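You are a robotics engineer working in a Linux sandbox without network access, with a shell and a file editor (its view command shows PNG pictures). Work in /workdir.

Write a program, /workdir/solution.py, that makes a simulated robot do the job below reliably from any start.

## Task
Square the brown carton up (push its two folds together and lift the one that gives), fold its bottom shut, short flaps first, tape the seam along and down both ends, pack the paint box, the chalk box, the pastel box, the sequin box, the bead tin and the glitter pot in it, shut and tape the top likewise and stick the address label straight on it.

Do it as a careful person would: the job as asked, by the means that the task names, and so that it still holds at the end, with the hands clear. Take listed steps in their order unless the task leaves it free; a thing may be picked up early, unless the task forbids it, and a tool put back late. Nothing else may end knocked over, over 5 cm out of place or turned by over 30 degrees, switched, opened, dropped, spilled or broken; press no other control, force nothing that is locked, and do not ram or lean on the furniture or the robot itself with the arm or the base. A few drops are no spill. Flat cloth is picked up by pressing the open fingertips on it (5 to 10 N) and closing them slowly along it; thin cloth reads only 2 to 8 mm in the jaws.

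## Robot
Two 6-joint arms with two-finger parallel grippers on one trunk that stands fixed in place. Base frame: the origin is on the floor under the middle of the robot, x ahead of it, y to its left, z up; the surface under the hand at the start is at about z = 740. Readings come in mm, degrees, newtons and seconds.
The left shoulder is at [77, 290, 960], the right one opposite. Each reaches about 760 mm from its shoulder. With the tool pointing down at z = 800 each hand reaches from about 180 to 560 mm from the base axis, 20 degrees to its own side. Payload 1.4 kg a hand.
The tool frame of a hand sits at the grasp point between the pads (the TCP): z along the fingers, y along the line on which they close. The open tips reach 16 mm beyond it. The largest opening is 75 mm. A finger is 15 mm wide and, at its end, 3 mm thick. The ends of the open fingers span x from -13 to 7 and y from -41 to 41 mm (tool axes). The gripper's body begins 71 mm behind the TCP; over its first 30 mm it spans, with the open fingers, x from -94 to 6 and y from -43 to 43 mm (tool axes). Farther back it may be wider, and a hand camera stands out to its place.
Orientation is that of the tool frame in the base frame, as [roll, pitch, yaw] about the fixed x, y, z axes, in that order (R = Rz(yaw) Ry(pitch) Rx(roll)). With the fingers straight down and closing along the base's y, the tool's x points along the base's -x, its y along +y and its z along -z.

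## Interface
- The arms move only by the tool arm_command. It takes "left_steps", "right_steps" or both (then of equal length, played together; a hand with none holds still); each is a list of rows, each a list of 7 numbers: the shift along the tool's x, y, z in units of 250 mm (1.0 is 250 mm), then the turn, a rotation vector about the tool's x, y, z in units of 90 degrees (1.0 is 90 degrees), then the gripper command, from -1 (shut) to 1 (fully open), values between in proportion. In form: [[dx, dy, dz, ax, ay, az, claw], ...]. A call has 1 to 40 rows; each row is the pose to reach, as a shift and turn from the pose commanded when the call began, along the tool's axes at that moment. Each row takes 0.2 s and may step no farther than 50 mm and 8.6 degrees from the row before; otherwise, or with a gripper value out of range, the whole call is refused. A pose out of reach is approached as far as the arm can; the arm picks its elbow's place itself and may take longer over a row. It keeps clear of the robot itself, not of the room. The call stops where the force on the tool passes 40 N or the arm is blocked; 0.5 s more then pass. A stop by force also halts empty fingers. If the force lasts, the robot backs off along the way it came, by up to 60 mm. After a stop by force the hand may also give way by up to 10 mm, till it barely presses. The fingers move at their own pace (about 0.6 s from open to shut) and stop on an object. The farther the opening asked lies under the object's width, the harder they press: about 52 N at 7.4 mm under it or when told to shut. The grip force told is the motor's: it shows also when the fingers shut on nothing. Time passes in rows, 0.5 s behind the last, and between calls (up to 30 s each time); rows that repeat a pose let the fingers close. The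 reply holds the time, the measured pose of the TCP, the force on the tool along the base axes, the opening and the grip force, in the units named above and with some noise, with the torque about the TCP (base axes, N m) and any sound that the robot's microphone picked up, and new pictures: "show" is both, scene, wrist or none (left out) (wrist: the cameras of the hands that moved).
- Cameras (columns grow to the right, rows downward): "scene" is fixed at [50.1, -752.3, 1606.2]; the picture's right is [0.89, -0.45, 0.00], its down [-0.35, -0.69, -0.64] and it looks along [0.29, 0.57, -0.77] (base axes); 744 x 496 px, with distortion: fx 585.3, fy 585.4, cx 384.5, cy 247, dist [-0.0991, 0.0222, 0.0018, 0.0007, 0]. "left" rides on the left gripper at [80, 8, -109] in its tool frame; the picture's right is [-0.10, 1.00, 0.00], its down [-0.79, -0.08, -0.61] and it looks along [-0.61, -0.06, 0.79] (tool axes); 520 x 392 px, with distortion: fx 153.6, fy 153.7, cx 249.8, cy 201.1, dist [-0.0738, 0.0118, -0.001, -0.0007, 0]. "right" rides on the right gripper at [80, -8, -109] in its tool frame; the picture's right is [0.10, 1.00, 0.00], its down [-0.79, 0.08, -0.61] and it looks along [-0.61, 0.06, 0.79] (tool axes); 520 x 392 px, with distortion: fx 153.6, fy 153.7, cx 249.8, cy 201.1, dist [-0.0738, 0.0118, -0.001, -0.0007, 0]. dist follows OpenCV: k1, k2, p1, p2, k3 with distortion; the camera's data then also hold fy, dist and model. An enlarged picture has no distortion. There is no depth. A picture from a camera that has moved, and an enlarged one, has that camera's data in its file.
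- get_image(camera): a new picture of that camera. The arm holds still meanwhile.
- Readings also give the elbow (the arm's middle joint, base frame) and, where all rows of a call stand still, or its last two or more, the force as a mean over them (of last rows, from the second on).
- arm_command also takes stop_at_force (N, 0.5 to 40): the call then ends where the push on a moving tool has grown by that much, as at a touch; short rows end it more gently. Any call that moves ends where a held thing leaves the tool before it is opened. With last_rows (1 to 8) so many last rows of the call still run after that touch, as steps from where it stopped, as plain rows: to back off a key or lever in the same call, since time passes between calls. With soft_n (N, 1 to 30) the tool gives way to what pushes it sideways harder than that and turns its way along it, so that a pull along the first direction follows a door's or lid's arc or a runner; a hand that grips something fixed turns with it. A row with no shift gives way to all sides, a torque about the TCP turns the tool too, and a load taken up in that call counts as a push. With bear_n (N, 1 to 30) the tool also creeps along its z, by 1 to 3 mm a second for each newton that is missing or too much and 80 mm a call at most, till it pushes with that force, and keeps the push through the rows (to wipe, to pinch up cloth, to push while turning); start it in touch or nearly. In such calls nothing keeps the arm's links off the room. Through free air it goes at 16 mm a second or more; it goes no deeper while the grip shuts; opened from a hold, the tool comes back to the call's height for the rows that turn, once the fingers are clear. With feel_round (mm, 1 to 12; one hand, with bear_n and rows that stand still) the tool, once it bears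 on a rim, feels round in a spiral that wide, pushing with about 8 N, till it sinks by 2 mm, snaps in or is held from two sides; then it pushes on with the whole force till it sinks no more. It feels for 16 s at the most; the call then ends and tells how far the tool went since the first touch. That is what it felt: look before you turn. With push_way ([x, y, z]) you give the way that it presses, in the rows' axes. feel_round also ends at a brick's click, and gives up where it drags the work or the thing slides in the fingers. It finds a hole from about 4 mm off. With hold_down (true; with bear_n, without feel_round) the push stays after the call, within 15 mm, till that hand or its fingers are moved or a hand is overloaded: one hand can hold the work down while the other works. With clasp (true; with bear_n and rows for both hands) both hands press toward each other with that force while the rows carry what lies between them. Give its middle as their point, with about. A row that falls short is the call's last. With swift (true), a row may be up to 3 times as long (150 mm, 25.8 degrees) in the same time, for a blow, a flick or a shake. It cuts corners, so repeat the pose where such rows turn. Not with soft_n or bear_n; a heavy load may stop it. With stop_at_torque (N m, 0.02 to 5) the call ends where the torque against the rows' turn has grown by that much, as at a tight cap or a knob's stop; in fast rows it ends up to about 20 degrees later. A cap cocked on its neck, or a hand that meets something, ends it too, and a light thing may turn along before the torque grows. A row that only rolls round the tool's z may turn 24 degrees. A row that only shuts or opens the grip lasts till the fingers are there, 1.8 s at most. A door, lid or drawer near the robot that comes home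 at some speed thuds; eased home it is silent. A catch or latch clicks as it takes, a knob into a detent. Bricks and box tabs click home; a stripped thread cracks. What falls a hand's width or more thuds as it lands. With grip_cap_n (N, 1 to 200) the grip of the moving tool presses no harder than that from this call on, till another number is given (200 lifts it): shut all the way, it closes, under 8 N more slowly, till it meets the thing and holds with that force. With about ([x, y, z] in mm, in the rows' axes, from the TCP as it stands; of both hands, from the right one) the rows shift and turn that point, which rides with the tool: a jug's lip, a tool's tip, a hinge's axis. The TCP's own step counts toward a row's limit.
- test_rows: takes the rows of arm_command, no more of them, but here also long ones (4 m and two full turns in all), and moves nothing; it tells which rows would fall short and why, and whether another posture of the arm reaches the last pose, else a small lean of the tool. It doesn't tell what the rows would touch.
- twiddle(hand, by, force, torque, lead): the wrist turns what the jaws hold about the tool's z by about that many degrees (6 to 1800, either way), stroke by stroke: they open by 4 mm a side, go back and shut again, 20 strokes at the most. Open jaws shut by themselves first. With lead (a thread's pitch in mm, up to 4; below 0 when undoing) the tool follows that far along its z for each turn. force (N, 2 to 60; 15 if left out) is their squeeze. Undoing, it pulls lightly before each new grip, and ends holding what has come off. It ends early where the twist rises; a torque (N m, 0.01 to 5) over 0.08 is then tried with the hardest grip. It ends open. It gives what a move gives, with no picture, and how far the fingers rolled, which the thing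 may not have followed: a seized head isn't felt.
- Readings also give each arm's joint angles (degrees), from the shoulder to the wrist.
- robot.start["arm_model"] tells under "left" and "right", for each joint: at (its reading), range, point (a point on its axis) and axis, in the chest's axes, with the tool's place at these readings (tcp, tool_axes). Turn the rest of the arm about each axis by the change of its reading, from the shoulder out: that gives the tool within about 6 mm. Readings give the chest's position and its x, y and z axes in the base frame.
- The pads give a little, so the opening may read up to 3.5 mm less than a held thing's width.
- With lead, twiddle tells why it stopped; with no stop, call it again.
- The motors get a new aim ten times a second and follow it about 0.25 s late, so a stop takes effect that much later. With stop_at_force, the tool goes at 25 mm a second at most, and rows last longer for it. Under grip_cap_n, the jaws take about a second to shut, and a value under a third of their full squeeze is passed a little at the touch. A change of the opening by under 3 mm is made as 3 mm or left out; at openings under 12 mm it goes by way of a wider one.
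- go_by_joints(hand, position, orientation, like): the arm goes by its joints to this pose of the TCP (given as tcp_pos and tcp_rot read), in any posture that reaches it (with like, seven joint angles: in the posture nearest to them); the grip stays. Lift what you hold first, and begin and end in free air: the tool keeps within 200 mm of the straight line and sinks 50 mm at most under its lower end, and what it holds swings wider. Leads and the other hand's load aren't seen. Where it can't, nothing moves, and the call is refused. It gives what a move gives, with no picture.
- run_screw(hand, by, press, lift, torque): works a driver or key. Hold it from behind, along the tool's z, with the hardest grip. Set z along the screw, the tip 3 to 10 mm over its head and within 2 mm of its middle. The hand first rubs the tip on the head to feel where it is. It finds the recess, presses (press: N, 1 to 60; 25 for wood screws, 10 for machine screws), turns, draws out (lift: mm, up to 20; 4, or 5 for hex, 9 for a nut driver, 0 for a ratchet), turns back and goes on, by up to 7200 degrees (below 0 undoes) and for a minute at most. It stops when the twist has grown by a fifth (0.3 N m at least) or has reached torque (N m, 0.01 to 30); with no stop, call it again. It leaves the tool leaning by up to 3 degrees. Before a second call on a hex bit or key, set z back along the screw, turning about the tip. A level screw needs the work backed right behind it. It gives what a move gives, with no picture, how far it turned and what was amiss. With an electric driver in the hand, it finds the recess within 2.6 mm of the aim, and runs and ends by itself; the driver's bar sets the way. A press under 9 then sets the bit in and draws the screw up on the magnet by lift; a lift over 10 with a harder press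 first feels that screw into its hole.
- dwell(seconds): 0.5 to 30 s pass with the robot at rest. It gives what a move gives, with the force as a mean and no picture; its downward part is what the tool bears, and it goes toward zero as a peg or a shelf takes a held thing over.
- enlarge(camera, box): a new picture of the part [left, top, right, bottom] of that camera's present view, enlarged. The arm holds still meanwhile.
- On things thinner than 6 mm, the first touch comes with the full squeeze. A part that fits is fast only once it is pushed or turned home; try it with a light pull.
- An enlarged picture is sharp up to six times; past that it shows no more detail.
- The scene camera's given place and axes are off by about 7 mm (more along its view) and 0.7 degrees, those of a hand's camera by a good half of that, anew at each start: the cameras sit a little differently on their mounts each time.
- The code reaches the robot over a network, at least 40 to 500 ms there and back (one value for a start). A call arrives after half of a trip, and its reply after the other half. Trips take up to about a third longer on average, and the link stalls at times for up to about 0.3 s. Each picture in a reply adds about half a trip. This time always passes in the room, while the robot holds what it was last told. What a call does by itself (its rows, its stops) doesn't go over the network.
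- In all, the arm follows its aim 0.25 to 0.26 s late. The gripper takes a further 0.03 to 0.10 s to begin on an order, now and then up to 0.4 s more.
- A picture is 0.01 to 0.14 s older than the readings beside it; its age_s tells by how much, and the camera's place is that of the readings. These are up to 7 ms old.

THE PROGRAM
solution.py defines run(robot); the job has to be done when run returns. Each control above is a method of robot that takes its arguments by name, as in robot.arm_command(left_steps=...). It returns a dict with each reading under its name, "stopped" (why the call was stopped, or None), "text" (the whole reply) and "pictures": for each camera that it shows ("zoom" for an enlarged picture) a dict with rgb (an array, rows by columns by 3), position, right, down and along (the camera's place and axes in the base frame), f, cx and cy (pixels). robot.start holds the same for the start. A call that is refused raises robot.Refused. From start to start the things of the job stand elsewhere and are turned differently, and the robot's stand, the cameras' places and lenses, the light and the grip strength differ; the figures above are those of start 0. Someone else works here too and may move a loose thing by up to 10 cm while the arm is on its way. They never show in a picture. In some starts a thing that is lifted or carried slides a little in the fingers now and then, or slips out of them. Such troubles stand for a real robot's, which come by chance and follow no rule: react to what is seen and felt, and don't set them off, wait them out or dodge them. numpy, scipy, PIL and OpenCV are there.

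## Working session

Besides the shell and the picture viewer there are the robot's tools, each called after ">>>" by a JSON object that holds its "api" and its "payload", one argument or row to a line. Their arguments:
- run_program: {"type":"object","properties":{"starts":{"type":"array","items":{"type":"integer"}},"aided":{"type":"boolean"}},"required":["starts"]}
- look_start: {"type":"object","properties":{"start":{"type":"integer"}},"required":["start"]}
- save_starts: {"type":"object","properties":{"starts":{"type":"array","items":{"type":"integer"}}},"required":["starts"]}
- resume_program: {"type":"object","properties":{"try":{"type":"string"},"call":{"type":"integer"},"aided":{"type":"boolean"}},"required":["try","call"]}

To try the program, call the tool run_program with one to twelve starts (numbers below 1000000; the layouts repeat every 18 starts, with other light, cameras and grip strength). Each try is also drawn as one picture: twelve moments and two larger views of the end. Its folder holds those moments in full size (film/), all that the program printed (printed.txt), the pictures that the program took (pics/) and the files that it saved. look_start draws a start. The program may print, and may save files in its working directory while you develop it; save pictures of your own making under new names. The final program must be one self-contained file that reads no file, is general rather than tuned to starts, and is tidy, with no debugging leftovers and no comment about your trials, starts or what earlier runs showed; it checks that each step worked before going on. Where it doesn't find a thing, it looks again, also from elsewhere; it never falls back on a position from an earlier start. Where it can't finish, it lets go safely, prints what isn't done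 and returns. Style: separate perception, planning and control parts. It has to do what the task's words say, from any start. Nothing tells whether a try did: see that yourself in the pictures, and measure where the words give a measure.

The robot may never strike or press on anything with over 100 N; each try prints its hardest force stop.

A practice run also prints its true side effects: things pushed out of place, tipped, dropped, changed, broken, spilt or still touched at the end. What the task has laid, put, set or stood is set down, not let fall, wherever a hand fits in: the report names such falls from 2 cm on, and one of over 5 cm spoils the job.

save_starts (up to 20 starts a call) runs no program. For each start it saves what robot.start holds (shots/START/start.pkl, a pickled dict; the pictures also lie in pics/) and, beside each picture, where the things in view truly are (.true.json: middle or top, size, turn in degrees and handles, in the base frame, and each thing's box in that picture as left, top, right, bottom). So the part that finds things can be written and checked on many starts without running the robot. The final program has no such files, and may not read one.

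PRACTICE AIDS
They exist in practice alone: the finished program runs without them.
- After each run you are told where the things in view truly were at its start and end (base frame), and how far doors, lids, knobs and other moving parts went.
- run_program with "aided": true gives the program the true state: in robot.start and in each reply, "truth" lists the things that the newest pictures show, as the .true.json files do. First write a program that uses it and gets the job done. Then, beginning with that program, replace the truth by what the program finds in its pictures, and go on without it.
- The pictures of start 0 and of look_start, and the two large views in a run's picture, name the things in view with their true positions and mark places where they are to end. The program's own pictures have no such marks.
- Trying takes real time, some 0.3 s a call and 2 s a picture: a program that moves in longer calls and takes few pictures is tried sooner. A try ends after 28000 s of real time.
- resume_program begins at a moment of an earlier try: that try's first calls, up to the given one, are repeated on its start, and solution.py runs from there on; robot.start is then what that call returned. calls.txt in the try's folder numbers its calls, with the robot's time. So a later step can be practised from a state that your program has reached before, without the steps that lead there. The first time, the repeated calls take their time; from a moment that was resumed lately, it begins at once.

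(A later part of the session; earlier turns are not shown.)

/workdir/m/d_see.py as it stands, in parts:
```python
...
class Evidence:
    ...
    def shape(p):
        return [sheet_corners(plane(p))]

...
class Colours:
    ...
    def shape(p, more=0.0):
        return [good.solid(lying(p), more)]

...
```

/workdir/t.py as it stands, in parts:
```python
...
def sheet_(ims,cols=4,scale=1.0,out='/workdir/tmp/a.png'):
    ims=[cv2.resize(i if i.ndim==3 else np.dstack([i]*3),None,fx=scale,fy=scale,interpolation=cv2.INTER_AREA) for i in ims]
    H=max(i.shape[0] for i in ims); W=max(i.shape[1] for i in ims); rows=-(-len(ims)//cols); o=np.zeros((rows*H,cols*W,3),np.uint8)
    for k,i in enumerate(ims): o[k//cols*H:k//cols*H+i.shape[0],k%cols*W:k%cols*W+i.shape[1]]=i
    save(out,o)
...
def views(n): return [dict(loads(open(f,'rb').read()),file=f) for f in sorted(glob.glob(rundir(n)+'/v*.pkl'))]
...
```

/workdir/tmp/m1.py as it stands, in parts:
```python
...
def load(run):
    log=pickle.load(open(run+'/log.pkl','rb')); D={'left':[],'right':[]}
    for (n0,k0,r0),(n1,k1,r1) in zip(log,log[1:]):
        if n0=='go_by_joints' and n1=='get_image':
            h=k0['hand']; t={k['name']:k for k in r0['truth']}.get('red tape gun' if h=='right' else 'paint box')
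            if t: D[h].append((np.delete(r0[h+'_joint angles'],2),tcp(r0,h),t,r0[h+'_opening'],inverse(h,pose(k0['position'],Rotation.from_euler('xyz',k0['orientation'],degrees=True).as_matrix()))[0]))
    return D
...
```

View /workdir/runs/065_start4/film.png

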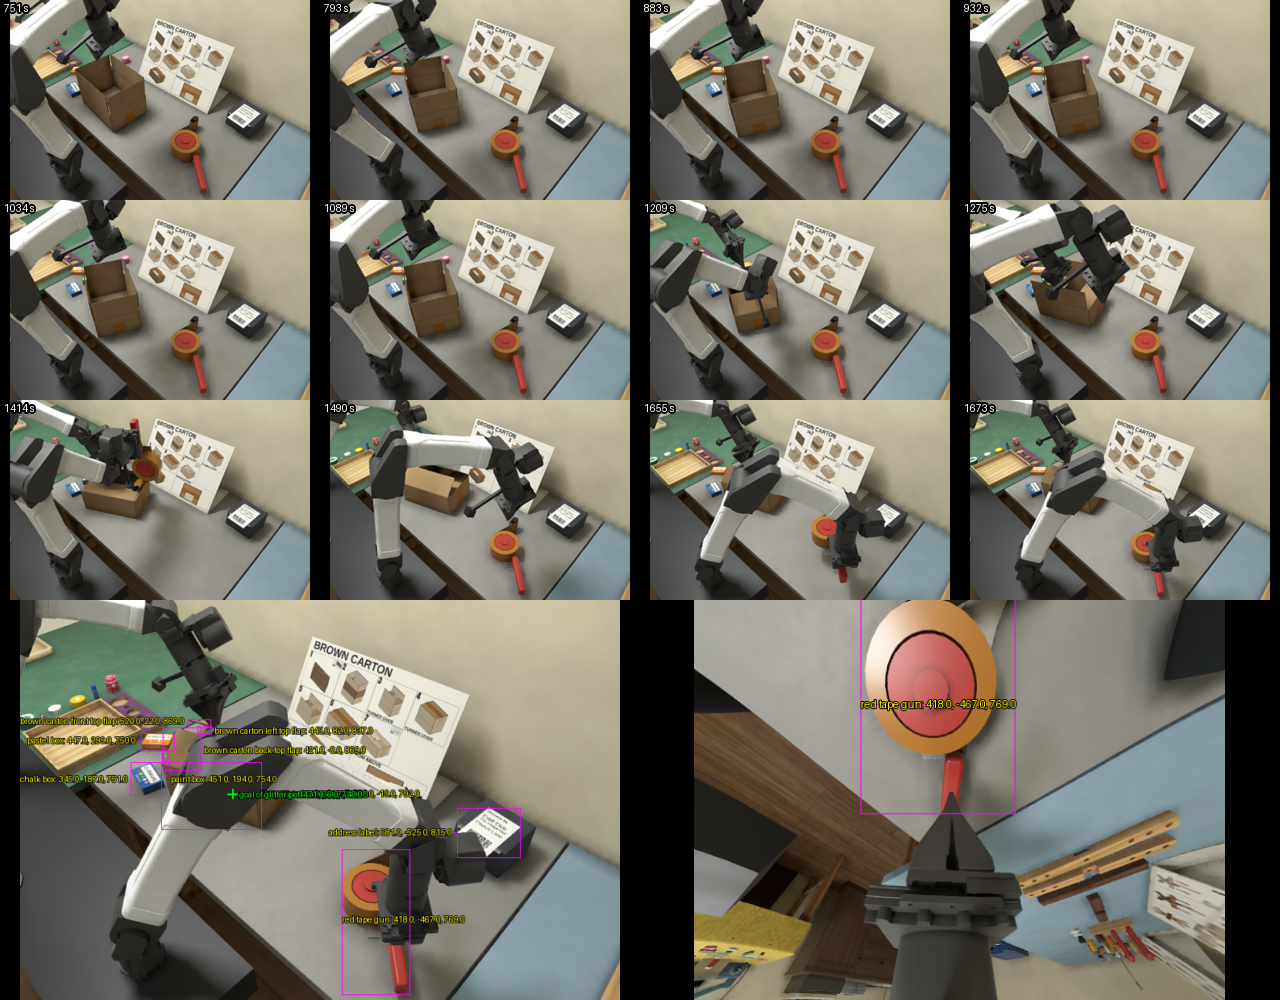

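```bash
cd /workdir; cat m/b_body.py | sed -n 1,110p
```

```text
# ============================================================================================== the robot's body
HANDS = ('left', 'right')
SIDE = {'left': 1.0, 'right': -1.0}
OTHER = {'left': 'right', 'right': 'left'}
JOINT_RANGE = np.array([[-148, 173], [-88, 118], [2, 175], [-88, 88], [2, 178], [-118, 118]], float)
STIFFNESS = vec(80, 80, 80, 10, 10, 10)  # N m per radian
UPPER_ARM, FOREARM, WRIST, HAND = 264.0, vec(245, 0, 60), 74.0, vec(166.3, 0, -44)
TOOL_AXES = np.array([[0, 0, 1], [0, 1, 0], [-1, 0, 0]], float)
LINK_MASSES = [(1, (0, 0, 132), 1.47), (2, (122, 0, 50), 0.98), (3, (50, 0, 10), 0.47), (4, (10, 0, 0), 0.4),
               (5, (70, 0, 0), 0.7)]  # link, centre, kg
FINGERTIP = vec(0, 0, 16)
FULL_OPENING = 75.0
TRUNK_BOXES = [Box.spanning(pose(), (-90, -425, 845), (140, 425, 893)), Box.spanning(pose(), (-95, -32, 893), (-25, 32, 1600))]


def shoulder(hand):
    return vec(60, 300 * SIDE[hand], 960)


def joint_axes(hand):
    s = SIDE[hand]
    return [-s * EZ, EY, EY, EY, s * EZ, -s * EX]


def link_frames(hand, q):
    """The frames of the six links and of the tool."""
    angles = np.moveaxis(q - vec(0, 0, 90, 0, 90, 0), -1, 0)
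    origins = [shoulder(hand), 20 * EX, UPPER_ARM * EZ, FOREARM, WRIST * EX, np.zeros(3)]
    steps = [pose(origin, rot(axis, angle)) for origin, axis, angle in zip(origins, joint_axes(hand), angles)]
    return list(itertools.accumulate(steps + [pose(HAND, TOOL_AXES)], np.matmul))


def forward(hand, q):
    return link_frames(hand, q)[-1]


def joint_room(q):
    """Degrees left to the joints' ends and to the stretched elbow."""
    room = np.minimum(q - JOINT_RANGE[:, 0], JOINT_RANGE[:, 1] - q).min(-1)
    return np.minimum(room, (q[..., 2] - heading(FOREARM[::2])) / 2)


def inverse(hand, T):
    """Joint angles for a tool pose, and the room that they leave (below zero: out of reach)."""
    s, fore = SIDE[hand], norm(FOREARM)
    R = T[..., :3, :3] @ TOOL_AXES.T
    wrist = place_of(T) - R @ HAND - shoulder(hand)
    azimuth = heading(wrist)
    R = rot(EZ, -azimuth) @ R
    pitch = np.arctan2(-R[..., 2, 0], R[..., 0, 0])
    x, z = norm(wrist[..., :2]) - 20 - WRIST * np.cos(pitch), wrist[..., 2] + WRIST * np.sin(pitch)
    stretch = (x * x + z * z - UPPER_ARM ** 2 - fore ** 2) / (2 * UPPER_ARM * fore)
    bend = np.arccos(np.clip(stretch, -1, 1))
    upper = np.degrees(np.arctan2(x, z) - np.arctan2(fore * np.sin(bend), UPPER_ARM + fore * np.cos(bend)))
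    elbow = np.degrees(bend) + heading(FOREARM[::2])
    q = vec(-s * azimuth, upper, elbow, wrap(np.degrees(pitch) - upper - elbow + 90),
            90 + s * np.degrees(np.arcsin(np.clip(R[..., 1, 0], -1, 1))), -s * heading(R[..., 1, 1:] * (1, -1)))
    return q, np.minimum(joint_room(q), 60 * (1 - stretch))


def jacobian(hand, q, point=None, link=6):
    """Row j: how a point on a link (the TCP, if left out) moves and turns, in m and radians, for a radian of joint j."""
    frames = link_frames(hand, q)
    point = apply(frames[link], np.zeros(3) if point is None else point)
    axes = np.stack([rotate(frame, axis) * (j <= link) for j, (frame, axis) in enumerate(zip(frames, joint_axes(hand)))], -2)
    levers = np.stack([point - place_of(frame) for frame in frames[:6]], -2) / 1000
    return np.concatenate([np.cross(axes, levers), axes], -1)


def gravity_torques(hand, q):
    return sum(-9.81 * mass * jacobian(hand, q, centre, link)[..., 2] for link, centre, mass in LINK_MASSES)


def point_stiffness(hand, q, point):
    """N per mm with which the soft joints hold a point of the tool in place."""
    J = jacobian(hand, q, point)[:, :3]
    return np.linalg.inv(J.T @ (J / STIFFNESS[:, None]) + 1e-3 * np.eye(3)) / 1000


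def tool_axes(angles):
    """Tool orientation from the fingers' heading, downward pitch and roll (0: camera underneath)."""
    angles = np.asarray(angles, float)
    return rot(EZ, angles[..., 0]) @ rot(EY, angles[..., 1]) @ rot(EX, angles[..., 2]) @ TOOL_AXES


def leaning(angles):
    """Orientation of a tool that points down: its tips swung ahead and to the left, and its turn about itself."""
    angles = np.asarray(angles, float)
    return rot(EY, -angles[..., 0]) @ rot(EX, angles[..., 1]) @ rot(EZ, angles[..., 2]) @ tool_axes((0, 90, 0))


def tip_at(points, axes):
    """Tool poses with the fingertips at these points."""
    return pose(points, axes) @ pose(-FINGERTIP)


def eye_of(hand):
    return vec(80, 8 * SIDE[hand], -109)


def hand_balls(opening):
    """The gripper as balls (x, y, z, radius) in the tool frame: fingertips first, the camera last."""
    finger = [(0.5, 1.5, 11, 5), (-5, 3, -2, 10), (-7, 6, -20, 14), (-28, 6, -23, 13), (-12, 8, -45, 19), (-45, 8, -42, 16),
              (-72, 8, -54, 13), (-45, 8, -62, 18), (-87, 8, -64, 11)]
    balls = [(x, s * (opening / 2 + y), z, r) for x, y, z, r in finger for s in (1, -1)]
    balls += [(x, y, -86, 17) for x in (-79, -44, -9) for y in (-28, 0, 28)]
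    balls += [(-44, 0, z, 32) for z in (-112, -140, -168)] + [(18, 0, -122, 11), (48, 0, -122, 11), (85, 0, -122, 23)]
    return np.array(balls, float)
```

```bash
cd /workdir; ls runs/065_start4/film runs/065_start4/pics | head -60; cat t.py; ./py - <<'E'
import pickle,numpy as np
np.set_printoptions(precision=1,suppress=True,linewidth=200)
L=pickle.load(open('runs/065_start4/log.pkl','rb'))
for n,name,kw,r in L:
    if 628<=n<=679 and name!='enlarge': print(n,r['t'],name[:3],[k[0] for k in kw if 'steps' in k],r.get('left_tcp_pos'),r.get('left_wrist_force'),r.get('right_tcp_pos'),r.get('right_mean force',r.get('right_wrist_force')),r.get('right_opening'))
E
```

```text
runs/065_start4/film:
00_751s.png
01_793s.png
02_883s.png
03_932s.png
04_1034s.png
05_1089s.png
06_1209s.png
07_1275s.png
08_1414s.png
09_1490s.png
10_1655s.png
11_1673s.png

runs/065_start4/pics:
612_zoom.json
612_zoom.png
614_zoom.json
614_zoom.png
624_zoom.json
624_zoom.png
626_zoom.json
626_zoom.png
648_zoom.json
648_zoom.png
650_zoom.json
650_zoom.png
652_zoom.json
652_zoom.png
654_zoom.json
654_zoom.png
665_zoom.json
665_zoom.png
667_zoom.json
667_zoom.png
683_zoom.json
683_zoom.png
685_zoom.json
685_zoom.png
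688_zoom.json
688_zoom.png
690_zoom.json
690_zoom.png
694_zoom.json
694_zoom.png
696_zoom.json
696_zoom.png
708_zoom.json
708_zoom.png
734_zoom.json
734_zoom.png
744_zoom.json
744_zoom.png
765_zoom.json
765_zoom.png
767_zoom.json
767_zoom.png
771_zoom.json
771_zoom.png
773_zoom.json
# dev helpers on top of the real modules
import glob, json, pickle, sys, os, time
for _f in sorted(glob.glob('/workdir/m/[a-z]_*.py')): exec(compile(open(_f).read(),_f,'exec'))
np.set_printoptions(precision=1,suppress=True,linewidth=170)
def save(n,rgb): cv2.imwrite(n,rgb[:,:,::-1] if rgb.ndim==3 else rgb)
def sheet_(ims,cols=4,scale=1.0,out='/workdir/tmp/a.png'):
    ims=[cv2.resize(i if i.ndim==3 else np.dstack([i]*3),None,fx=scale,fy=scale,interpolation=cv2.INTER_AREA) for i in ims]
    H=max(i.shape[0] for i in ims); W=max(i.shape[1] for i in ims); rows=-(-len(ims)//cols); o=np.zeros((rows*H,cols*W,3),np.uint8)
    for k,i in enumerate(ims): o[k//cols*H:k//cols*H+i.shape[0],k%cols*W:k%cols*W+i.shape[1]]=i
    save(out,o)
def text(im,s,y=14):
    im=np.ascontiguousarray(im); cv2.putText(im,str(s),(3,y),0,0.5,(0,0,0),3); cv2.putText(im,str(s),(3,y),0,0.5,(255,255,0),1); return im
def rundir(n=None): return sorted(glob.glob('/workdir/runs/*'))[-1] if n is None else glob.glob('/workdir/runs/%03d_start%s'%(n if isinstance(n,tuple) else (n,'*')))[0]
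import io
def loads(b):
    class U(pickle.Unpickler):
        def persistent_load(self,n): return None if n=='#robot' else globals()[n]
    return U(io.BytesIO(b)).load()
def views(n): return [dict(loads(open(f,'rb').read()),file=f) for f in sorted(glob.glob(rundir(n)+'/v*.pkl'))]
def state(n,k): return loads(pickle.load(open(rundir(n)+'/states.pkl','rb'))[str(k)][1])
def draw(v,solids,im=None,col=(0,255,255)):
    im=np.ascontiguousarray(v.rgb.copy() if im is None else im)
    for c in solids: cv2.polylines(im,[cv2.convexHull(v.fixed_point(np.reshape(c,(-1,3)),1))],True,col,1,cv2.LINE_AA,4)
    return im
def grey(e): return np.dstack([np.clip(e*127+128,0,255).astype(np.uint8)]*3)
628 1362.4 arm ['l'] [428.6, -20.0, 970.3] [-1.3, 1.1, -0.6] [410.5, -516.7, 858.9] [0.0, 0.6, -4.3] 21.8
629 1364.1 arm ['l'] [431.5, -22.7, 933.1] [0.8, -0.2, 1.2] [410.6, -516.7, 859.0] [0.5, 0.5, -5.0] 21.8
630 1366.9 arm ['l'] [418.3, -18.0, 901.9] [0.0, -1.0, 4.4] [410.8, -516.8, 859.5] [0.6, -0.4, -4.1] 21.8
631 1368.4 arm ['l'] [415.6, -16.6, 892.1] [-3.8, 1.8, 8.0] [410.8, -516.7, 859.6] [1.0, -0.2, -5.4] 21.8
632 1369.8 arm ['l'] [416.8, -15.6, 878.4] [-0.3, -0.4, 7.2] [410.8, -516.8, 859.6] [1.2, -0.2, -4.2] 21.8
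633 1371.1 arm ['l'] [416.6, -15.6, 869.4] [-0.2, 2.0, 7.5] [410.8, -516.8, 859.6] [0.0, -0.1, -4.7] 21.8
634 1372.3 arm ['l'] [417.7, -15.6, 863.1] [-2.4, 0.8, 9.9] [410.8, -516.8, 859.7] [0.8, -0.3, -4.6] 21.8
635 1375.4 arm ['l'] [413.8, -13.5, 858.4] [1.2, -0.7, 20.9] [410.8, -516.9, 859.8] [0.45, -0.24, -4.88] 21.8
636 1390.0 arm ['r'] [413.8, -13.5, 858.3] [1.4, 0.1, 20.0] [511.5, -196.2, 1072.5] [0.3, 0.0, -3.4] 21.8
637 1390.8 go_ [] [413.8, -13.5, 858.4] [0.9, -1.1, 20.1] [512.5, -196.8, 1072.4] [-1.9, -0.1, -6.0] 21.8
638 1392.0 dwe [] [413.8, -13.5, 858.3] [2.0, -1.6, 20.7] [512.3, -196.1, 1072.3] [-0.09, -0.4, -3.77] 21.8
640 1395.0 arm ['r'] [413.8, -13.5, 858.3] [0.7, 0.0, 21.7] [510.2, -188.6, 1001.6] [0.3, 0.0, -2.9] 21.8
641 1396.0 arm ['r'] [413.8, -13.5, 858.4] [0.9, 0.3, 20.0] [511.0, -188.4, 1001.8] [-1.3, 0.5, -3.1] 21.8
642 1398.1 arm ['r'] [413.8, -13.4, 858.3] [0.8, 0.2, 20.8] [505.1, -177.4, 999.0] [2.7, -4.9, -3.9] 21.8
643 1399.2 arm ['r'] [413.8, -13.4, 858.3] [0.7, -0.6, 20.3] [504.8, -174.6, 999.0] [1.9, -4.5, -2.0] 21.8
644 1400.4 arm ['r'] [413.8, -13.4, 858.3] [0.9, -0.2, 20.9] [502.7, -175.0, 1011.2] [1.7, -4.1, -3.9] 21.8
645 1401.5 arm ['r'] [413.8, -13.4, 858.3] [1.9, 0.5, 20.2] [502.8, -174.8, 1011.9] [0.8, -4.9, -7.8] 21.8
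646 1402.5 arm ['r'] [413.8, -13.4, 858.3] [0.6, 1.1, 20.4] [503.0, -174.6, 1013.1] [1.5, -4.5, -5.1] 21.8
647 1403.8 arm ['r'] [413.7, -13.4, 858.4] [1.4, -1.2, 21.2] [503.0, -173.1, 1032.3] [2.7, -4.1, -6.3] 21.8
648 1405.1 arm ['r'] [413.7, -13.4, 858.4] [1.5, -0.6, 20.8] [503.3, -171.9, 1048.3] [2.6, -4.0, -3.5] 21.8
649 1406.3 arm ['r'] [413.7, -13.4, 858.3] [2.2, -0.8, 19.1] [500.6, -165.8, 1059.1] [2.0, -2.3, -5.5] 21.8
650 1407.8 arm ['r'] [413.8, -13.4, 858.3] [1.8, -1.1, 21.9] [492.3, -154.3, 1058.3] [-0.4, -0.1, -3.1] 21.8
651 1409.4 arm ['r'] [413.8, -13.5, 858.3] [1.5, -0.2, 19.5] [490.0, -149.5, 1058.0] [0.7, 0.6, 1.0] 21.8
652 1410.5 arm ['r'] [413.8, -13.5, 858.3] [1.3, -0.8, 20.1] [490.1, -150.4, 1058.7] [0.0, -0.3, 2.0] 21.8
653 1411.5 arm ['r'] [413.8, -13.4, 858.3] [1.1, -0.8, 19.9] [491.4, -151.7, 1059.3] [-0.4, 0.7, 0.0] 21.8
654 1413.0 arm ['r'] [413.8, -13.4, 858.3] [1.2, -0.5, 20.3] [487.5, -141.4, 1059.9] [1.3, -0.8, 0.7] 21.8
655 1414.0 arm ['r'] [413.8, -13.4, 858.3] [2.7, -0.6, 19.5] [486.4, -139.3, 1059.7] [1.3, 0.1, 1.5] 21.8
656 1415.1 arm ['r'] [413.8, -13.4, 858.3] [1.5, -0.5, 20.4] [485.6, -138.2, 1059.4] [0.3, -1.1, 0.8] 21.8
657 1416.6 arm ['r'] [413.8, -13.4, 858.3] [1.2, -0.5, 20.1] [475.6, -120.3, 1059.4] [1.2, -0.5, 1.9] 21.8
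658 1421.3 arm ['l'] [429.3, -23.7, 902.5] [-0.5, -0.7, -2.0] [475.5, -120.2, 1059.6] [0.9, -0.1, 2.8] 21.8
659 1422.9 arm ['l'] [450.0, 68.4, 906.9] [2.8, -1.1, 1.1] [474.8, -119.2, 1059.1] [1.7, 0.3, 2.0] 21.8
660 1423.8 go_ [] [450.0, 68.6, 906.7] [0.6, -1.9, 1.7] [474.8, -119.3, 1059.1] [1.4, 1.2, 1.3] 21.8
661 1425.0 dwe [] [450.0, 68.6, 906.7] [-0.1, -2.4, 1.6] [474.8, -119.3, 1059.1] [1.94, 0.01, 1.68] 21.8
662 1426.2 arm ['l'] [443.2, 66.2, 895.7] [-0.6, 0.3, 7.0] [474.7, -119.3, 1058.6] [-0.2, -1.1, 3.3] 21.8
663 1431.1 arm ['l'] [437.4, 72.3, 857.2] [-1.2, -3.7, 19.7] [474.3, -118.6, 1058.5] [1.21, -0.51, 1.52] 21.8
665 1433.5 arm ['r'] [437.5, 72.3, 857.2] [-2.5, -2.8, 18.8] [447.7, -90.6, 1060.1] [-1.8, -2.2, 5.3] 21.8
666 1434.5 arm ['r'] [437.5, 72.3, 857.2] [-1.8, -2.9, 19.1] [446.4, -87.2, 1060.5] [-0.9, -1.2, 1.0] 21.8
667 1436.6 arm ['r'] [437.4, 72.3, 857.2] [-2.0, -3.2, 18.7] [423.9, -43.8, 1060.7] [-0.1, -0.6, 0.7] 21.8
668 1437.7 arm ['r'] [437.4, 72.3, 857.2] [-2.0, -3.4, 19.0] [423.8, -43.6, 1060.5] [-0.2, -0.1, 1.5] 21.8
669 1438.7 arm ['r'] [437.4, 72.3, 857.2] [-1.9, -3.5, 18.5] [424.6, -44.2, 1060.1] [0.6, 0.0, 0.6] 21.8
670 1440.6 arm ['r'] [437.4, 72.3, 857.2] [-1.4, -2.2, 19.1] [405.9, -11.9, 1055.6] [-0.9, -3.4, 1.3] 21.8
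671 1441.6 arm ['r'] [437.4, 72.3, 857.2] [-0.7, -2.8, 19.1] [405.4, -10.6, 1055.9] [-0.1, -0.8, 0.8] 21.8
672 1443.7 arm ['r'] [437.4, 72.4, 857.2] [-2.1, -2.5, 19.1] [383.0, 28.1, 1050.2] [0.1, -1.6, -0.3] 21.8
673 1445.6 arm ['r'] [437.4, 72.4, 857.2] [-1.0, -3.3, 19.9] [363.2, 66.3, 1041.3] [0.8, -0.9, 1.5] 21.8
675 1447.7 arm ['r'] [437.4, 72.4, 857.2] [-1.8, -2.3, 19.7] [353.8, 107.2, 1032.3] [0.0, -2.4, 1.3] 21.8
676 1449.6 arm ['r'] [437.4, 72.4, 857.2] [-1.5, -2.0, 19.0] [334.7, 138.3, 1019.4] [0.1, -5.1, 2.4] 21.8
677 1451.4 arm ['r'] [437.4, 72.4, 857.2] [-0.6, -2.8, 19.3] [315.4, 171.5, 1004.5] [-0.4, -1.5, 0.7] 21.8
678 1452.7 arm ['r'] [437.4, 72.4, 857.2] [-1.1, -2.7, 19.2] [308.8, 183.8, 1004.0] [0.8, -1.2, 1.3] 21.8
679 1455.9 arm ['l'] [444.2, 115.8, 906.4] [-0.5, -0.5, -0.5] [308.5, 184.1, 1004.2] [0.1, -1.2, 2.2] 21.8
```

```bash
cd /workdir; ./py - <<'E'
from t import *
V=[v for v in views(65) if v['file'][-7:-4] in ('639','664','674')]
ims=[cv2.imread('runs/065_start4/film/08_1414s.png')[:,:,::-1]]
print(ims[0].shape)
im=ims[0]; H,W=im.shape[:2]; ims=[cv2.resize(im[int(.05*H):int(.7*H),int(.15*W):int(.65*W)],(600,520))]
ims+=[cv2.resize(v['view'].rgb,(600,int(600*v['view'].rgb.shape[0]/v['view'].rgb.shape[1]))) for v in V]
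sheet_(ims,2,0.9)
for v in V: print({k:(t['centre'],t.get('yaw'),t.get('tilt'),t.get('now')) for k,t in v['truth'].items() if 'gun' in k or 'top flap' in k or k=='brown carton'})
E
RUN=060 W=150 N=50 ./L | grep -v fit
```

```text
(400, 640, 3)
{'brown carton': ([525.0, 11.0, 792.0], -63.0, 90, None), 'brown carton back top flap': ([408.0, -47.0, 843.0], None, None, 90.5), 'brown carton left top flap': ([410.0, 42.0, 835.0], None, None, 95.1), 'brown carton front top flap': ([496.0, -4.0, 872.0], None, None, 48.0), 'red tape gun': ([529.0, -210.0, 1011.0], -5.0, 92, None), 'brown carton right top flap': ([484.0, -98.0, 836.0], None, None, 94.2)}
{'brown carton': ([549.0, 26.0, 792.0], -72.0, 90, None), 'brown carton left top flap': ([441.0, 75.0, 834.0], None, None, 96.3), 'red tape gun': ([490.0, -135.0, 998.0], -80.0, 90, None), 'brown carton back top flap': ([424.0, -12.0, 843.0], None, None, 90.6), 'brown carton front top flap': ([509.0, 13.0, 852.0], None, None, 78.5)}
{'brown carton': ([549.0, 27.0, 792.0], -72.0, 90, None), 'brown carton left top flap': ([441.0, 75.0, 834.0], None, None, 96.3), 'red tape gun': ([398.0, 28.0, 1001.0], -55.0, 93, None), 'brown carton back top flap': ([424.0, -12.0, 843.0], None, None, 90.6), 'brown carton front top flap': ([509.0, 13.0, 852.0], None, None, 78.5)}
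runs/060_start4
== 6 tape the bottom call 191 t 454 real 0
 SEE 193 gun [591.5 -455.6 24.4] err [-4.2 4.9 1.4]
 SEE 208 gun [542.6 -373.1 52.6] err [-4.4 4.1 1.6]
 grip [-192 -2 3 180] None
 SEE 216 carton [397.2 -54.5 45.1] [102 50 89 57] | front [457.0, 9.0, 876.0] yaw 135.0 tilt 90 bb:51 fb:52 lb:96 rb:95
 grip [-192 -2 3 180] None
 roll 229 [-148 -52 88] off [-4 3 0] shift [0 0 0] trim [0 0 0]
 roll 230 [-134 -52 88] off [-3 4 -5] shift [0 0 0] trim [0.8 0 -0.5]
 ! 231 arm_command heard: rip
 roll 231 [-134 -52 88] off [-2 1 -4] shift [0 3 0] trim [0.7 0 -0 ]
 ! 232 arm_command heard: rip
 roll 232 [-134 -38 88] off [-1 0 -5] shift [-0 4 0] trim [0.6 -0 0.4]
 roll 233 [-134 -38 88] off [0 0 -2] shift [-0 4 0] trim [0.2 0 0.9]
 roll 234 [-134 -24 88] off [1 -0 -1] shift [-0 4 0] trim [-0.1 0 1.3]
 ! 235 arm_command heard: rip
 roll 235 [-134 -10 88] off [1 -0 -1] shift [-0 4 0] trim [-0.4 0 1.5]
 ! 236 arm_command heard: rip
 roll 236 [-134 -1 88] off [2 34 8] shift [-0 4 0] trim [-0.7 0 1.7]
 roll 237 [-130 9 88] off [-5 37 -3] shift [-0 4 0] trim [-0.7 0 1.7]
 ! 238 arm_command heard: rip
 roll 238 [-112 12 88] off [-7 15 -6] shift [-0 4 0] trim [-0.7 0 0 ]
 ! 239 arm_command heard: rip
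 roll 239 [-112 12 88] off [-2 8 -2] shift [-0 4 -5] trim [0.2 -0.5 0 ]
 roll 240 [-112 12 88] off [-1 2 -0] shift [-0 4 -6] trim [0.5 -0.9 0 ]
 roll 241 [-94 12 88] off [1 -10 -0] shift [-0 4 -7] trim [0.7 -0.9 0 ]
 roll 242 [-94 12 88] off [2 -9 0] shift [-0 4 -7] trim [0.6 -0.5 0 ]
 roll 243 [-94 12 88] off [2 -7 0] shift [-0 4 -7] trim [0.2 -0.1 0 ]
 ! 244 arm_command heard: rip
 roll 244 [-76 12 88] off [1 -5 -0] shift [-0 4 -7] trim [-0.1 0.2 0 ]
 roll 245 [-76 12 88] off [1 -5 -0] shift [-0 4 -7] trim [-0.2 0.4 0 ]
 ! 246 arm_command heard: rip
 roll 246 [-76 12 88] off [1 -3 0] shift [-0 4 -7] trim [-0.3 0.7 0 ]
 grip [-192 -2 3 180] None
 ! 252 arm_command heard: rip
 roll 252 [-55 12 82] off [0 4 0] shift [-0 4 -7] trim [-0.4 0.8 0 ]
 ! 253 arm_command heard: rip
 roll 253 [-34 12 75] off [0 0 0] shift [-0 4 -7] trim [-0.4 0.6 0 ]
 ! 254 arm_command heard: rip
 roll 254 [-12 12 69] off [0 -0 0] shift [-0 4 -6] trim [-0.4 0.6 0 ]
 ! 255 arm_command heard: rip
 roll 255 [9 12 62] off [-2 -0 0] shift [-0 4 -6] trim [-0.5 0.6 0 ]
 ! 256 arm_command heard: rip
 roll 256 [30 12 56] off [-1 -1 0] shift [-0 4 -6] trim [-0.2 0.5 0 ]
 grip [-192 -2 3 180] None
 ! 258 arm_command heard: rip
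 roll 258 [50 12 50] off [-1 -1 1] shift [-0 4 -6] trim [0 0.5 0 ]
 ! 259 arm_command heard: rip
 roll 259 [71 12 43] off [-0 -1 1] shift [-0 4 -5] trim [0.1 0.5 0 ]
 ! 260 arm_command heard: rip
```

View /workdir/tmp/a.png

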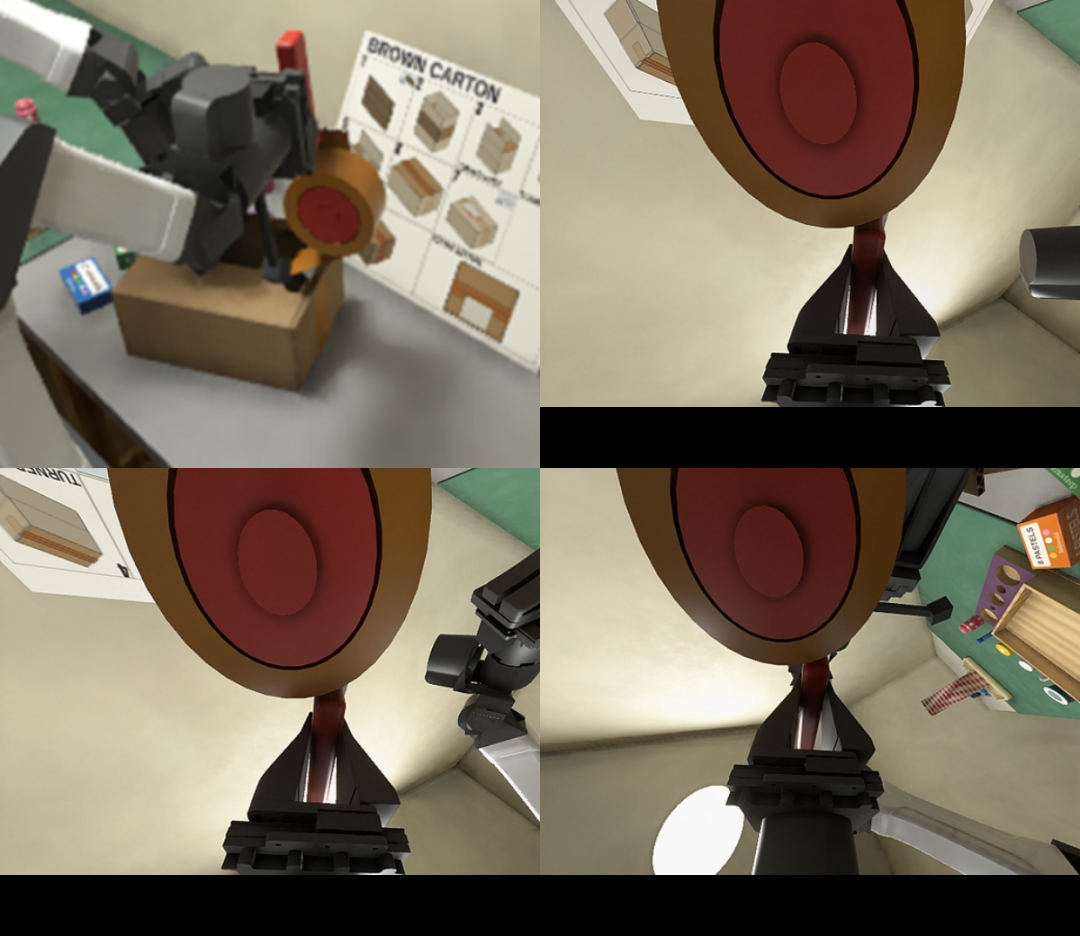

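```bash
cd /workdir; grep -n "^def \|^class " m/d_see.py; sed -n '/^class View/,/^def find_good/p' m/d_see.py | sed '/^def find_sheet/,/^def paper_white/d'; sed -n '/^def search/,/^def capped/p' m/a_geo.py
```

```text
2:def camera_pose(picture):
6:def camera_matrix(picture):
10:class Lens:
28:class View:
78:def fill(canvas, pixels, value):
82:def blurred(image, sigma):
86:class Evidence:
116:def covering(evidences, shape):
124:def likeliest(tried, merits, apart, most):
136:def brighter_than_around(view, sigma):
143:def find_sheet(view):
173:class SheetPrint:
218:def summit(three):
223:def calibrate(sightings, plane):
254:def paper_white(sightings):
269:def tint_of(rgb):
275:class Colours:
304:def lying(p, height=0.0):
308:def flat_place(frame):
315:def locate(views, terms, starts, spread, hiders=(), sweeps=(), pull=0.0):
343:def closed(image, view, millimetres):
349:def sweep_over(xs, ys, yaws, *rest):
357:def corners_of(boxes):
361:def cardboard_in(view):
365:def find_tube(views, guess=None, hiders=()):
377:def find_carton(views, guess, hiders=()):
390:def find_good(views, good, guess=None, reach=0.0, hiders=()):
417:def find_gun(views, guess=None, hiders=()):
443:def find_grip(view, tool, guess):
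462:def label_white(view):
466:def find_label(views, guess=None, hiders=()):
class View:
    """An enlarged picture with its camera's true pose. `screens` are balls around the robot's parts that may hide things."""

    def __init__(self, picture, hand, lens, calibration, screens):
        self.rgb, self.matrix, self.hand = np.asarray(picture['rgb'], np.uint8), camera_matrix(picture), hand
        self.mount, self.white, self.screens = lens.mount, lens.white, screens
        self.q = inverse(hand, camera_pose(picture) @ inv(lens.mount))[0]
        self.sag = Calibration.sag(hand, self.q)
        self.pose = calibration.tool(hand, self.q, self.sag) @ calibration.mounts[hand] @ self.mount

    def project(self, points, camera=None):
        camera = self.pose if camera is None else camera
        local = (points - place_of(camera)) @ camera[:3, :3]
        return local[..., :2] / np.maximum(local[..., 2:], 5) * self.matrix.diagonal()[:2] + self.matrix[:2, 2]

    def on_plane(self, pixels, plane, camera=None):
        """Where the rays of these pixels meet the x-y plane of a frame."""
        camera = self.pose if camera is None else camera
        xy = (np.asarray(pixels, float) - self.matrix[:2, 2]) / self.matrix.diagonal()[:2]
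        rays, normal = rotate(camera, vec(xy[..., 0], xy[..., 1], 1)), plane[:3, 2]
        return place_of(camera) + rays * ((place_of(plane) - place_of(camera)) @ normal / (rays @ normal))[..., None]

    def flattened(self, image, plane, low, high, step=1.0):
        """The image as it lies on the x-y plane of a frame; columns go along x."""
        x, y = np.meshgrid(np.arange(low[0], high[0], step), np.arange(low[1], high[1], step))
        pixels = self.project(apply(plane, vec(x, y, 0))).astype(np.float32)
        return cv2.remap(image, pixels, None, cv2.INTER_LINEAR)

    def paint(self, canvas, solids, value, scale=1.0):
        """Fills the outlines of convex solids, each given by its corners."""
        for corners in solids:
            fill(canvas, self.fixed_point(corners, scale), value)
        return canvas

    def fixed_point(self, points, scale):
        return np.clip(((self.project(points) + 0.5) * scale - 0.5) * 16, -1e5, 1e5).round().astype(np.int32)

    def in_sight(self, hiders=()):
        """1 where neither the robot nor one of these solids stands in the picture, else 0."""
        plate = TRUNK_BOXES[0]
        edge = np.linspace(-1, 1, 9)[:, None] * plate.half[1] * EY
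        slabs = [Box(shifted(plate.frame, d), plate.half * (1, 1 / 8, 1) + 6).corners() for d in edge]
        balls = [centre + radius * BALL for centres, radii in self.screens for centre, radius in zip(centres, radii + 2)]
        ahead = [solid for solid in slabs + balls + list(hiders) if (apply_each(inv(self.pose), solid)[:, 2] > 5).all()]
        return self.paint(np.ones(self.rgb.shape[:2], np.float32), ahead, 0)


BALL = unit(np.array([p for p in itertools.product((-1, 0, 1), repeat=3) if any(p)], float))


def fill(canvas, pixels, value):
    cv2.fillConvexPoly(canvas, cv2.convexHull(pixels), value, shift=4)


def blurred(image, sigma):
    return cv2.GaussianBlur(image, (0, 0), sigma)


class Evidence:
    """A picture's say on where a thing is: above 0 in pixels that look like it, below in those that do not."""

    def __init__(self, view, image, hiders=(), scale=0.5):
        self.view, self.scale, seen = view, scale, view.in_sight(hiders)
        self.image, self.seen = (cv2.resize(layer, None, fx=scale, fy=scale, interpolation=cv2.INTER_AREA)
                                 for layer in (image.astype(np.float32) * seen, seen))

    def area(self, solids):
        """The pixels that one shape would cover in a picture without borders."""
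        pixels = [self.view.fixed_point(corners[0], 0.25) for corners in solids]
        low = np.concatenate(pixels).min(0)
        canvas = np.zeros(np.minimum((np.concatenate(pixels).max(0) - low)[::-1] // 16 + 2, 1500), np.uint8)
        for outline in pixels:
            fill(canvas, outline - low, 1)
        return 16.0 * np.count_nonzero(canvas)

    def sums(self, solids, image=None):
        """The evidence within each of a stack of shapes; a shape is a list of convex solids."""
        image = (self.image if image is None else image).ravel()
        pixels = [self.view.fixed_point(corners, self.scale) for corners in solids]
        canvas, sums = np.zeros_like(self.image), []
        for shape in zip(*pixels):
            canvas.fill(0)
            for outline in shape:
                fill(canvas, outline, 1)
            sums.append(canvas.ravel() @ image)
        return np.array(sums) / self.scale ** 2


def covering(evidences, shape):
    """The merit of parameters: the evidence that their shape covers."""
    def merit(tried):
        solids = shape(tried)
        return sum(e.sums(solids) for e in evidences)
    return merit


def likeliest(tried, merits, apart, most):
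    """The best of the tried parameters, no two of them with their first two closer than `apart`."""
    chosen = []
    for candidate in tried[np.argsort(-merits)]:
        if all(norm(candidate[:2] - other[:2]) >= apart for other in chosen):
            chosen.append(candidate)
            if len(chosen) == most:
                break
    return chosen


# ---------------------------------------------------------------------------------- the sheet and the calibration
def brighter_than_around(view, sigma):
    """Stands out at the rim of white paper, whatever is printed on it."""
    paper = cv2.morphologyEx(blurred(view.rgb[..., 2].astype(np.float32), 0.8), cv2.MORPH_CLOSE, np.ones((31, 31) if sigma > 4 else (5, 5)))
    light = np.log(paper + 20)
    return np.clip((light - blurred(light, sigma)) / 0.06, -1, 1)


    """The tint of the sheet's paper in these sightings."""
    paper = []
    for view, _, pixels in sightings:
        inside = np.zeros(view.rgb.shape[:2], np.uint8)
        fill(inside, (16 * pixels).astype(np.int32), 1)
        paper.append(view.rgb[(inside > 0) & (view.rgb.max(-1) < 253)])
    paper = np.concatenate(paper).astype(np.float32)
    return np.median(tint_of(paper[paper.sum(-1) >= np.percentile(paper.sum(-1), 60)]), 0)


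# --------------------------------------------------------------------------------------------------------- colours
CARDBOARD, TAPE_ROLL, RED = (0.2, -0.37), (0.38, -0.76), (0.92, -0.1)


def tint_of(rgb):
    """Red and blue against green, whatever the brightness."""
    logs = np.log(rgb + 8)
    return logs[..., ::2] - logs[..., 1:2]


class Colours:
    """What the pixels of a view look like; each answer runs from -1 (no) to 1 (yes)."""

    def __init__(self, view):
        rgb = blurred(view.rgb.astype(np.float32), 0.8)
        self.tint, self.light = tint_of(rgb) - view.white.astype(np.float32), rgb.mean(-1)
        self.grey = np.clip((0.11 - norm(self.tint - np.float32((0, 0.02)))) / 0.03, -1, 1)
        greys = self.light[(self.grey > 0) & (self.light > 0.55 * np.median(self.light))]
        self.table_light = np.percentile(greys, 50) if greys.size > 500 else np.median(self.light)

    def like(self, tint, palest=0.4, deepest=3.0, degrees=14):
        x, y = np.float32(tint) / np.dot(tint, tint)
        along, across = self.tint[..., 0] * x + self.tint[..., 1] * y, np.abs(self.tint[..., 1] * x - self.tint[..., 0] * y)
        margins = [(along - palest) / 0.15, (deepest - along) / 0.15, (np.radians(degrees) * along - across) / 0.05, (self.light - 22) / 6]
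        return np.clip(np.minimum.reduce(margins), -1, 1)

    def cardboard(self):
        return self.like(CARDBOARD, 0.58, 1.75, 12)

    def white(self):
        return np.minimum(np.clip((0.3 - norm(self.tint)) / 0.05, -1, 1), np.clip((self.light / self.table_light - 1.25) / 0.08, -1, 1))

    def dark(self):
        return np.minimum(np.clip((0.12 - self.tint[..., 0]) / 0.05, -1, 1), np.clip((0.5 - self.light / self.table_light) / 0.1, -1, 1))

    def table(self):
        return np.minimum.reduce([self.grey, -self.white(), -self.dark()])


def lying(p, height=0.0):
    return level_pose(p[..., 0], p[..., 1], TABLE + height, p[..., 2])


def flat_place(frame):
    return vec(*place_of(frame)[:2], yaw_of(frame))


Found = namedtuple('Found', 'value agreement shown')  # agreement with the pictures, -1 to 1; share of the shape in them


def locate(views, terms, starts, spread, hiders=(), sweeps=(), pull=0.0):
    """The parameters that fit the views best, searched for near the likeliest of `starts`.

    Each term is a function that marks pixels of a view, and one that gives the shape which should cover them.
    `sweeps` names parameters with all the values to try for them; `pull` holds parameters near those of the first start.
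    """
    starts, spread = np.atleast_2d(starts).astype(float), np.asarray(spread, float)
    images = [[marks(view) for view in views] for marks, _ in terms]
    rough, fine = ([[Evidence(view, image, hiders, scale) for view, image in zip(views, some)] for some in images] for scale in (0.25, 0.75))

    def merit_by(evidences):
        merits = [covering(some, shape) for some, (_, shape) in zip(evidences, terms)]
        return lambda tried: sum(merit(tried) for merit in merits) - (pull * np.abs(tried - starts[0])).sum(-1)

    merit = merit_by(rough)
    best, _ = max((search(merit, start, spread, 9, 96) for start in likeliest(starts, merit(starts), 30, 3)), key=lambda f: f[1])
    for share in (0.6, 0.3) if sweeps else ():
        for index, values in sweeps:
            tried = np.tile(best, (len(values) + 1, 1))
            tried[1:, index] = values
            best = tried[np.argmax(merit(tried))]
        best, _ = search(merit, best, share * spread, 7, 96)
    best, _ = search(merit_by(fine), best, spread / 5, 8, 64)
    solids = terms[0][1](best[None])
    agreed, shown = (sum(e.sums(solids, getattr(e, layer))[0] for e in fine[0]) for layer in ('image', 'seen'))
    return Found(best, float(agreed / max(shown, 1)), float(shown / max(sum(e.area(solids) for e in fine[0]), 1)))


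def closed(image, view, millimetres):
    """The image with its dark gaps filled, up to about this size at a hand's distance."""
    size = int(millimetres * view.matrix[0, 0] / 300) // 2 * 2 + 3
    return cv2.morphologyEx(image.astype(np.float32), cv2.MORPH_CLOSE, cv2.getStructuringElement(cv2.MORPH_ELLIPSE, (size, size)))


def sweep_over(xs, ys, yaws, *rest):
    return np.array(list(itertools.product(xs, ys, yaws, *rest)), float)


# ---------------------------------------------------------------------------------------------- finding the things
AROUND = range(-100, 101, 25)  # how far from its last place a thing is looked for


def corners_of(boxes):
    return [box.corners() for box in boxes]


def cardboard_in(view):
    return Colours(view).cardboard()


def find_tube(views, guess=None, hiders=()):
    """The carton as it lies. Without a guess it is taken to be flat."""
    terms = [(cardboard_in, lambda p: corners_of(Tube(lying(p), p[..., 3]).boxes()))]
    if guess is None:
        starts, spread = sweep_over(range(200, 580, 35), range(-200, 230, 35), (-24, -8, 8, 24), (2,)), (20, 20, 6, 0.01)
    else:
        starts = np.r_[flat_place(guess.frame), 0] + sweep_over(AROUND, AROUND, (-15, 0, 15), (2, 30, 60, 90, 120))
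        spread = (14, 14, 6, 10)
    found = locate(views, terms, starts, spread, hiders)
    return found._replace(value=Tube(lying(found.value), abs(found.value[3])))


def find_carton(views, guess, hiders=()):
    """The standing carton and its upper flaps, near a guess."""
    def carton(p):
        return Carton(lying(p), guess.middle, p[..., 3:])

    starts = np.r_[flat_place(guess.frame), guess.flaps] + sweep_over(AROUND, AROUND, (-20, 0, 20), *[(0,)] * 4)
    sweeps = [(3 + k, range(-30, 95, 6)) for k in range(4)]
    found = locate(views, [(cardboard_in, lambda p: corners_of(carton(p).boxes()))], starts, (12, 12, 6, 5, 5, 5, 5), hiders, sweeps,
                   vec(0, 0, 0, 4, 4, 4, 4))
    flaps = found.value[3:]
    return found._replace(value=Carton(lying(found.value), guess.middle, np.where(np.abs(flaps) < 14, 0, flaps)))


def find_good(views, good, guess=None, reach=0.0, hiders=()):
def search(merit, centre, spread, rounds=5, count=160, seed=0):
    """Cross-entropy search for the parameters of highest merit; gives them and their merit."""
    random = np.random.default_rng(seed)
    best, scatter = np.asarray(centre, float), np.diag(spread).astype(float)
    mean = best
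    for _ in range(rounds):
        tried = np.vstack([best, mean, mean + random.standard_normal((count, len(scatter))) @ scatter])
        merits = merit(tried)
        order = np.argsort(-merits)[:count // 8]
        best, mean = tried[order[0]], tried[order].mean(0)
        scatter = np.vstack([0.85 * (tried[order] - mean) / np.sqrt(len(order)), 0.4 * scatter])
    return best, merits[order[0]]
```

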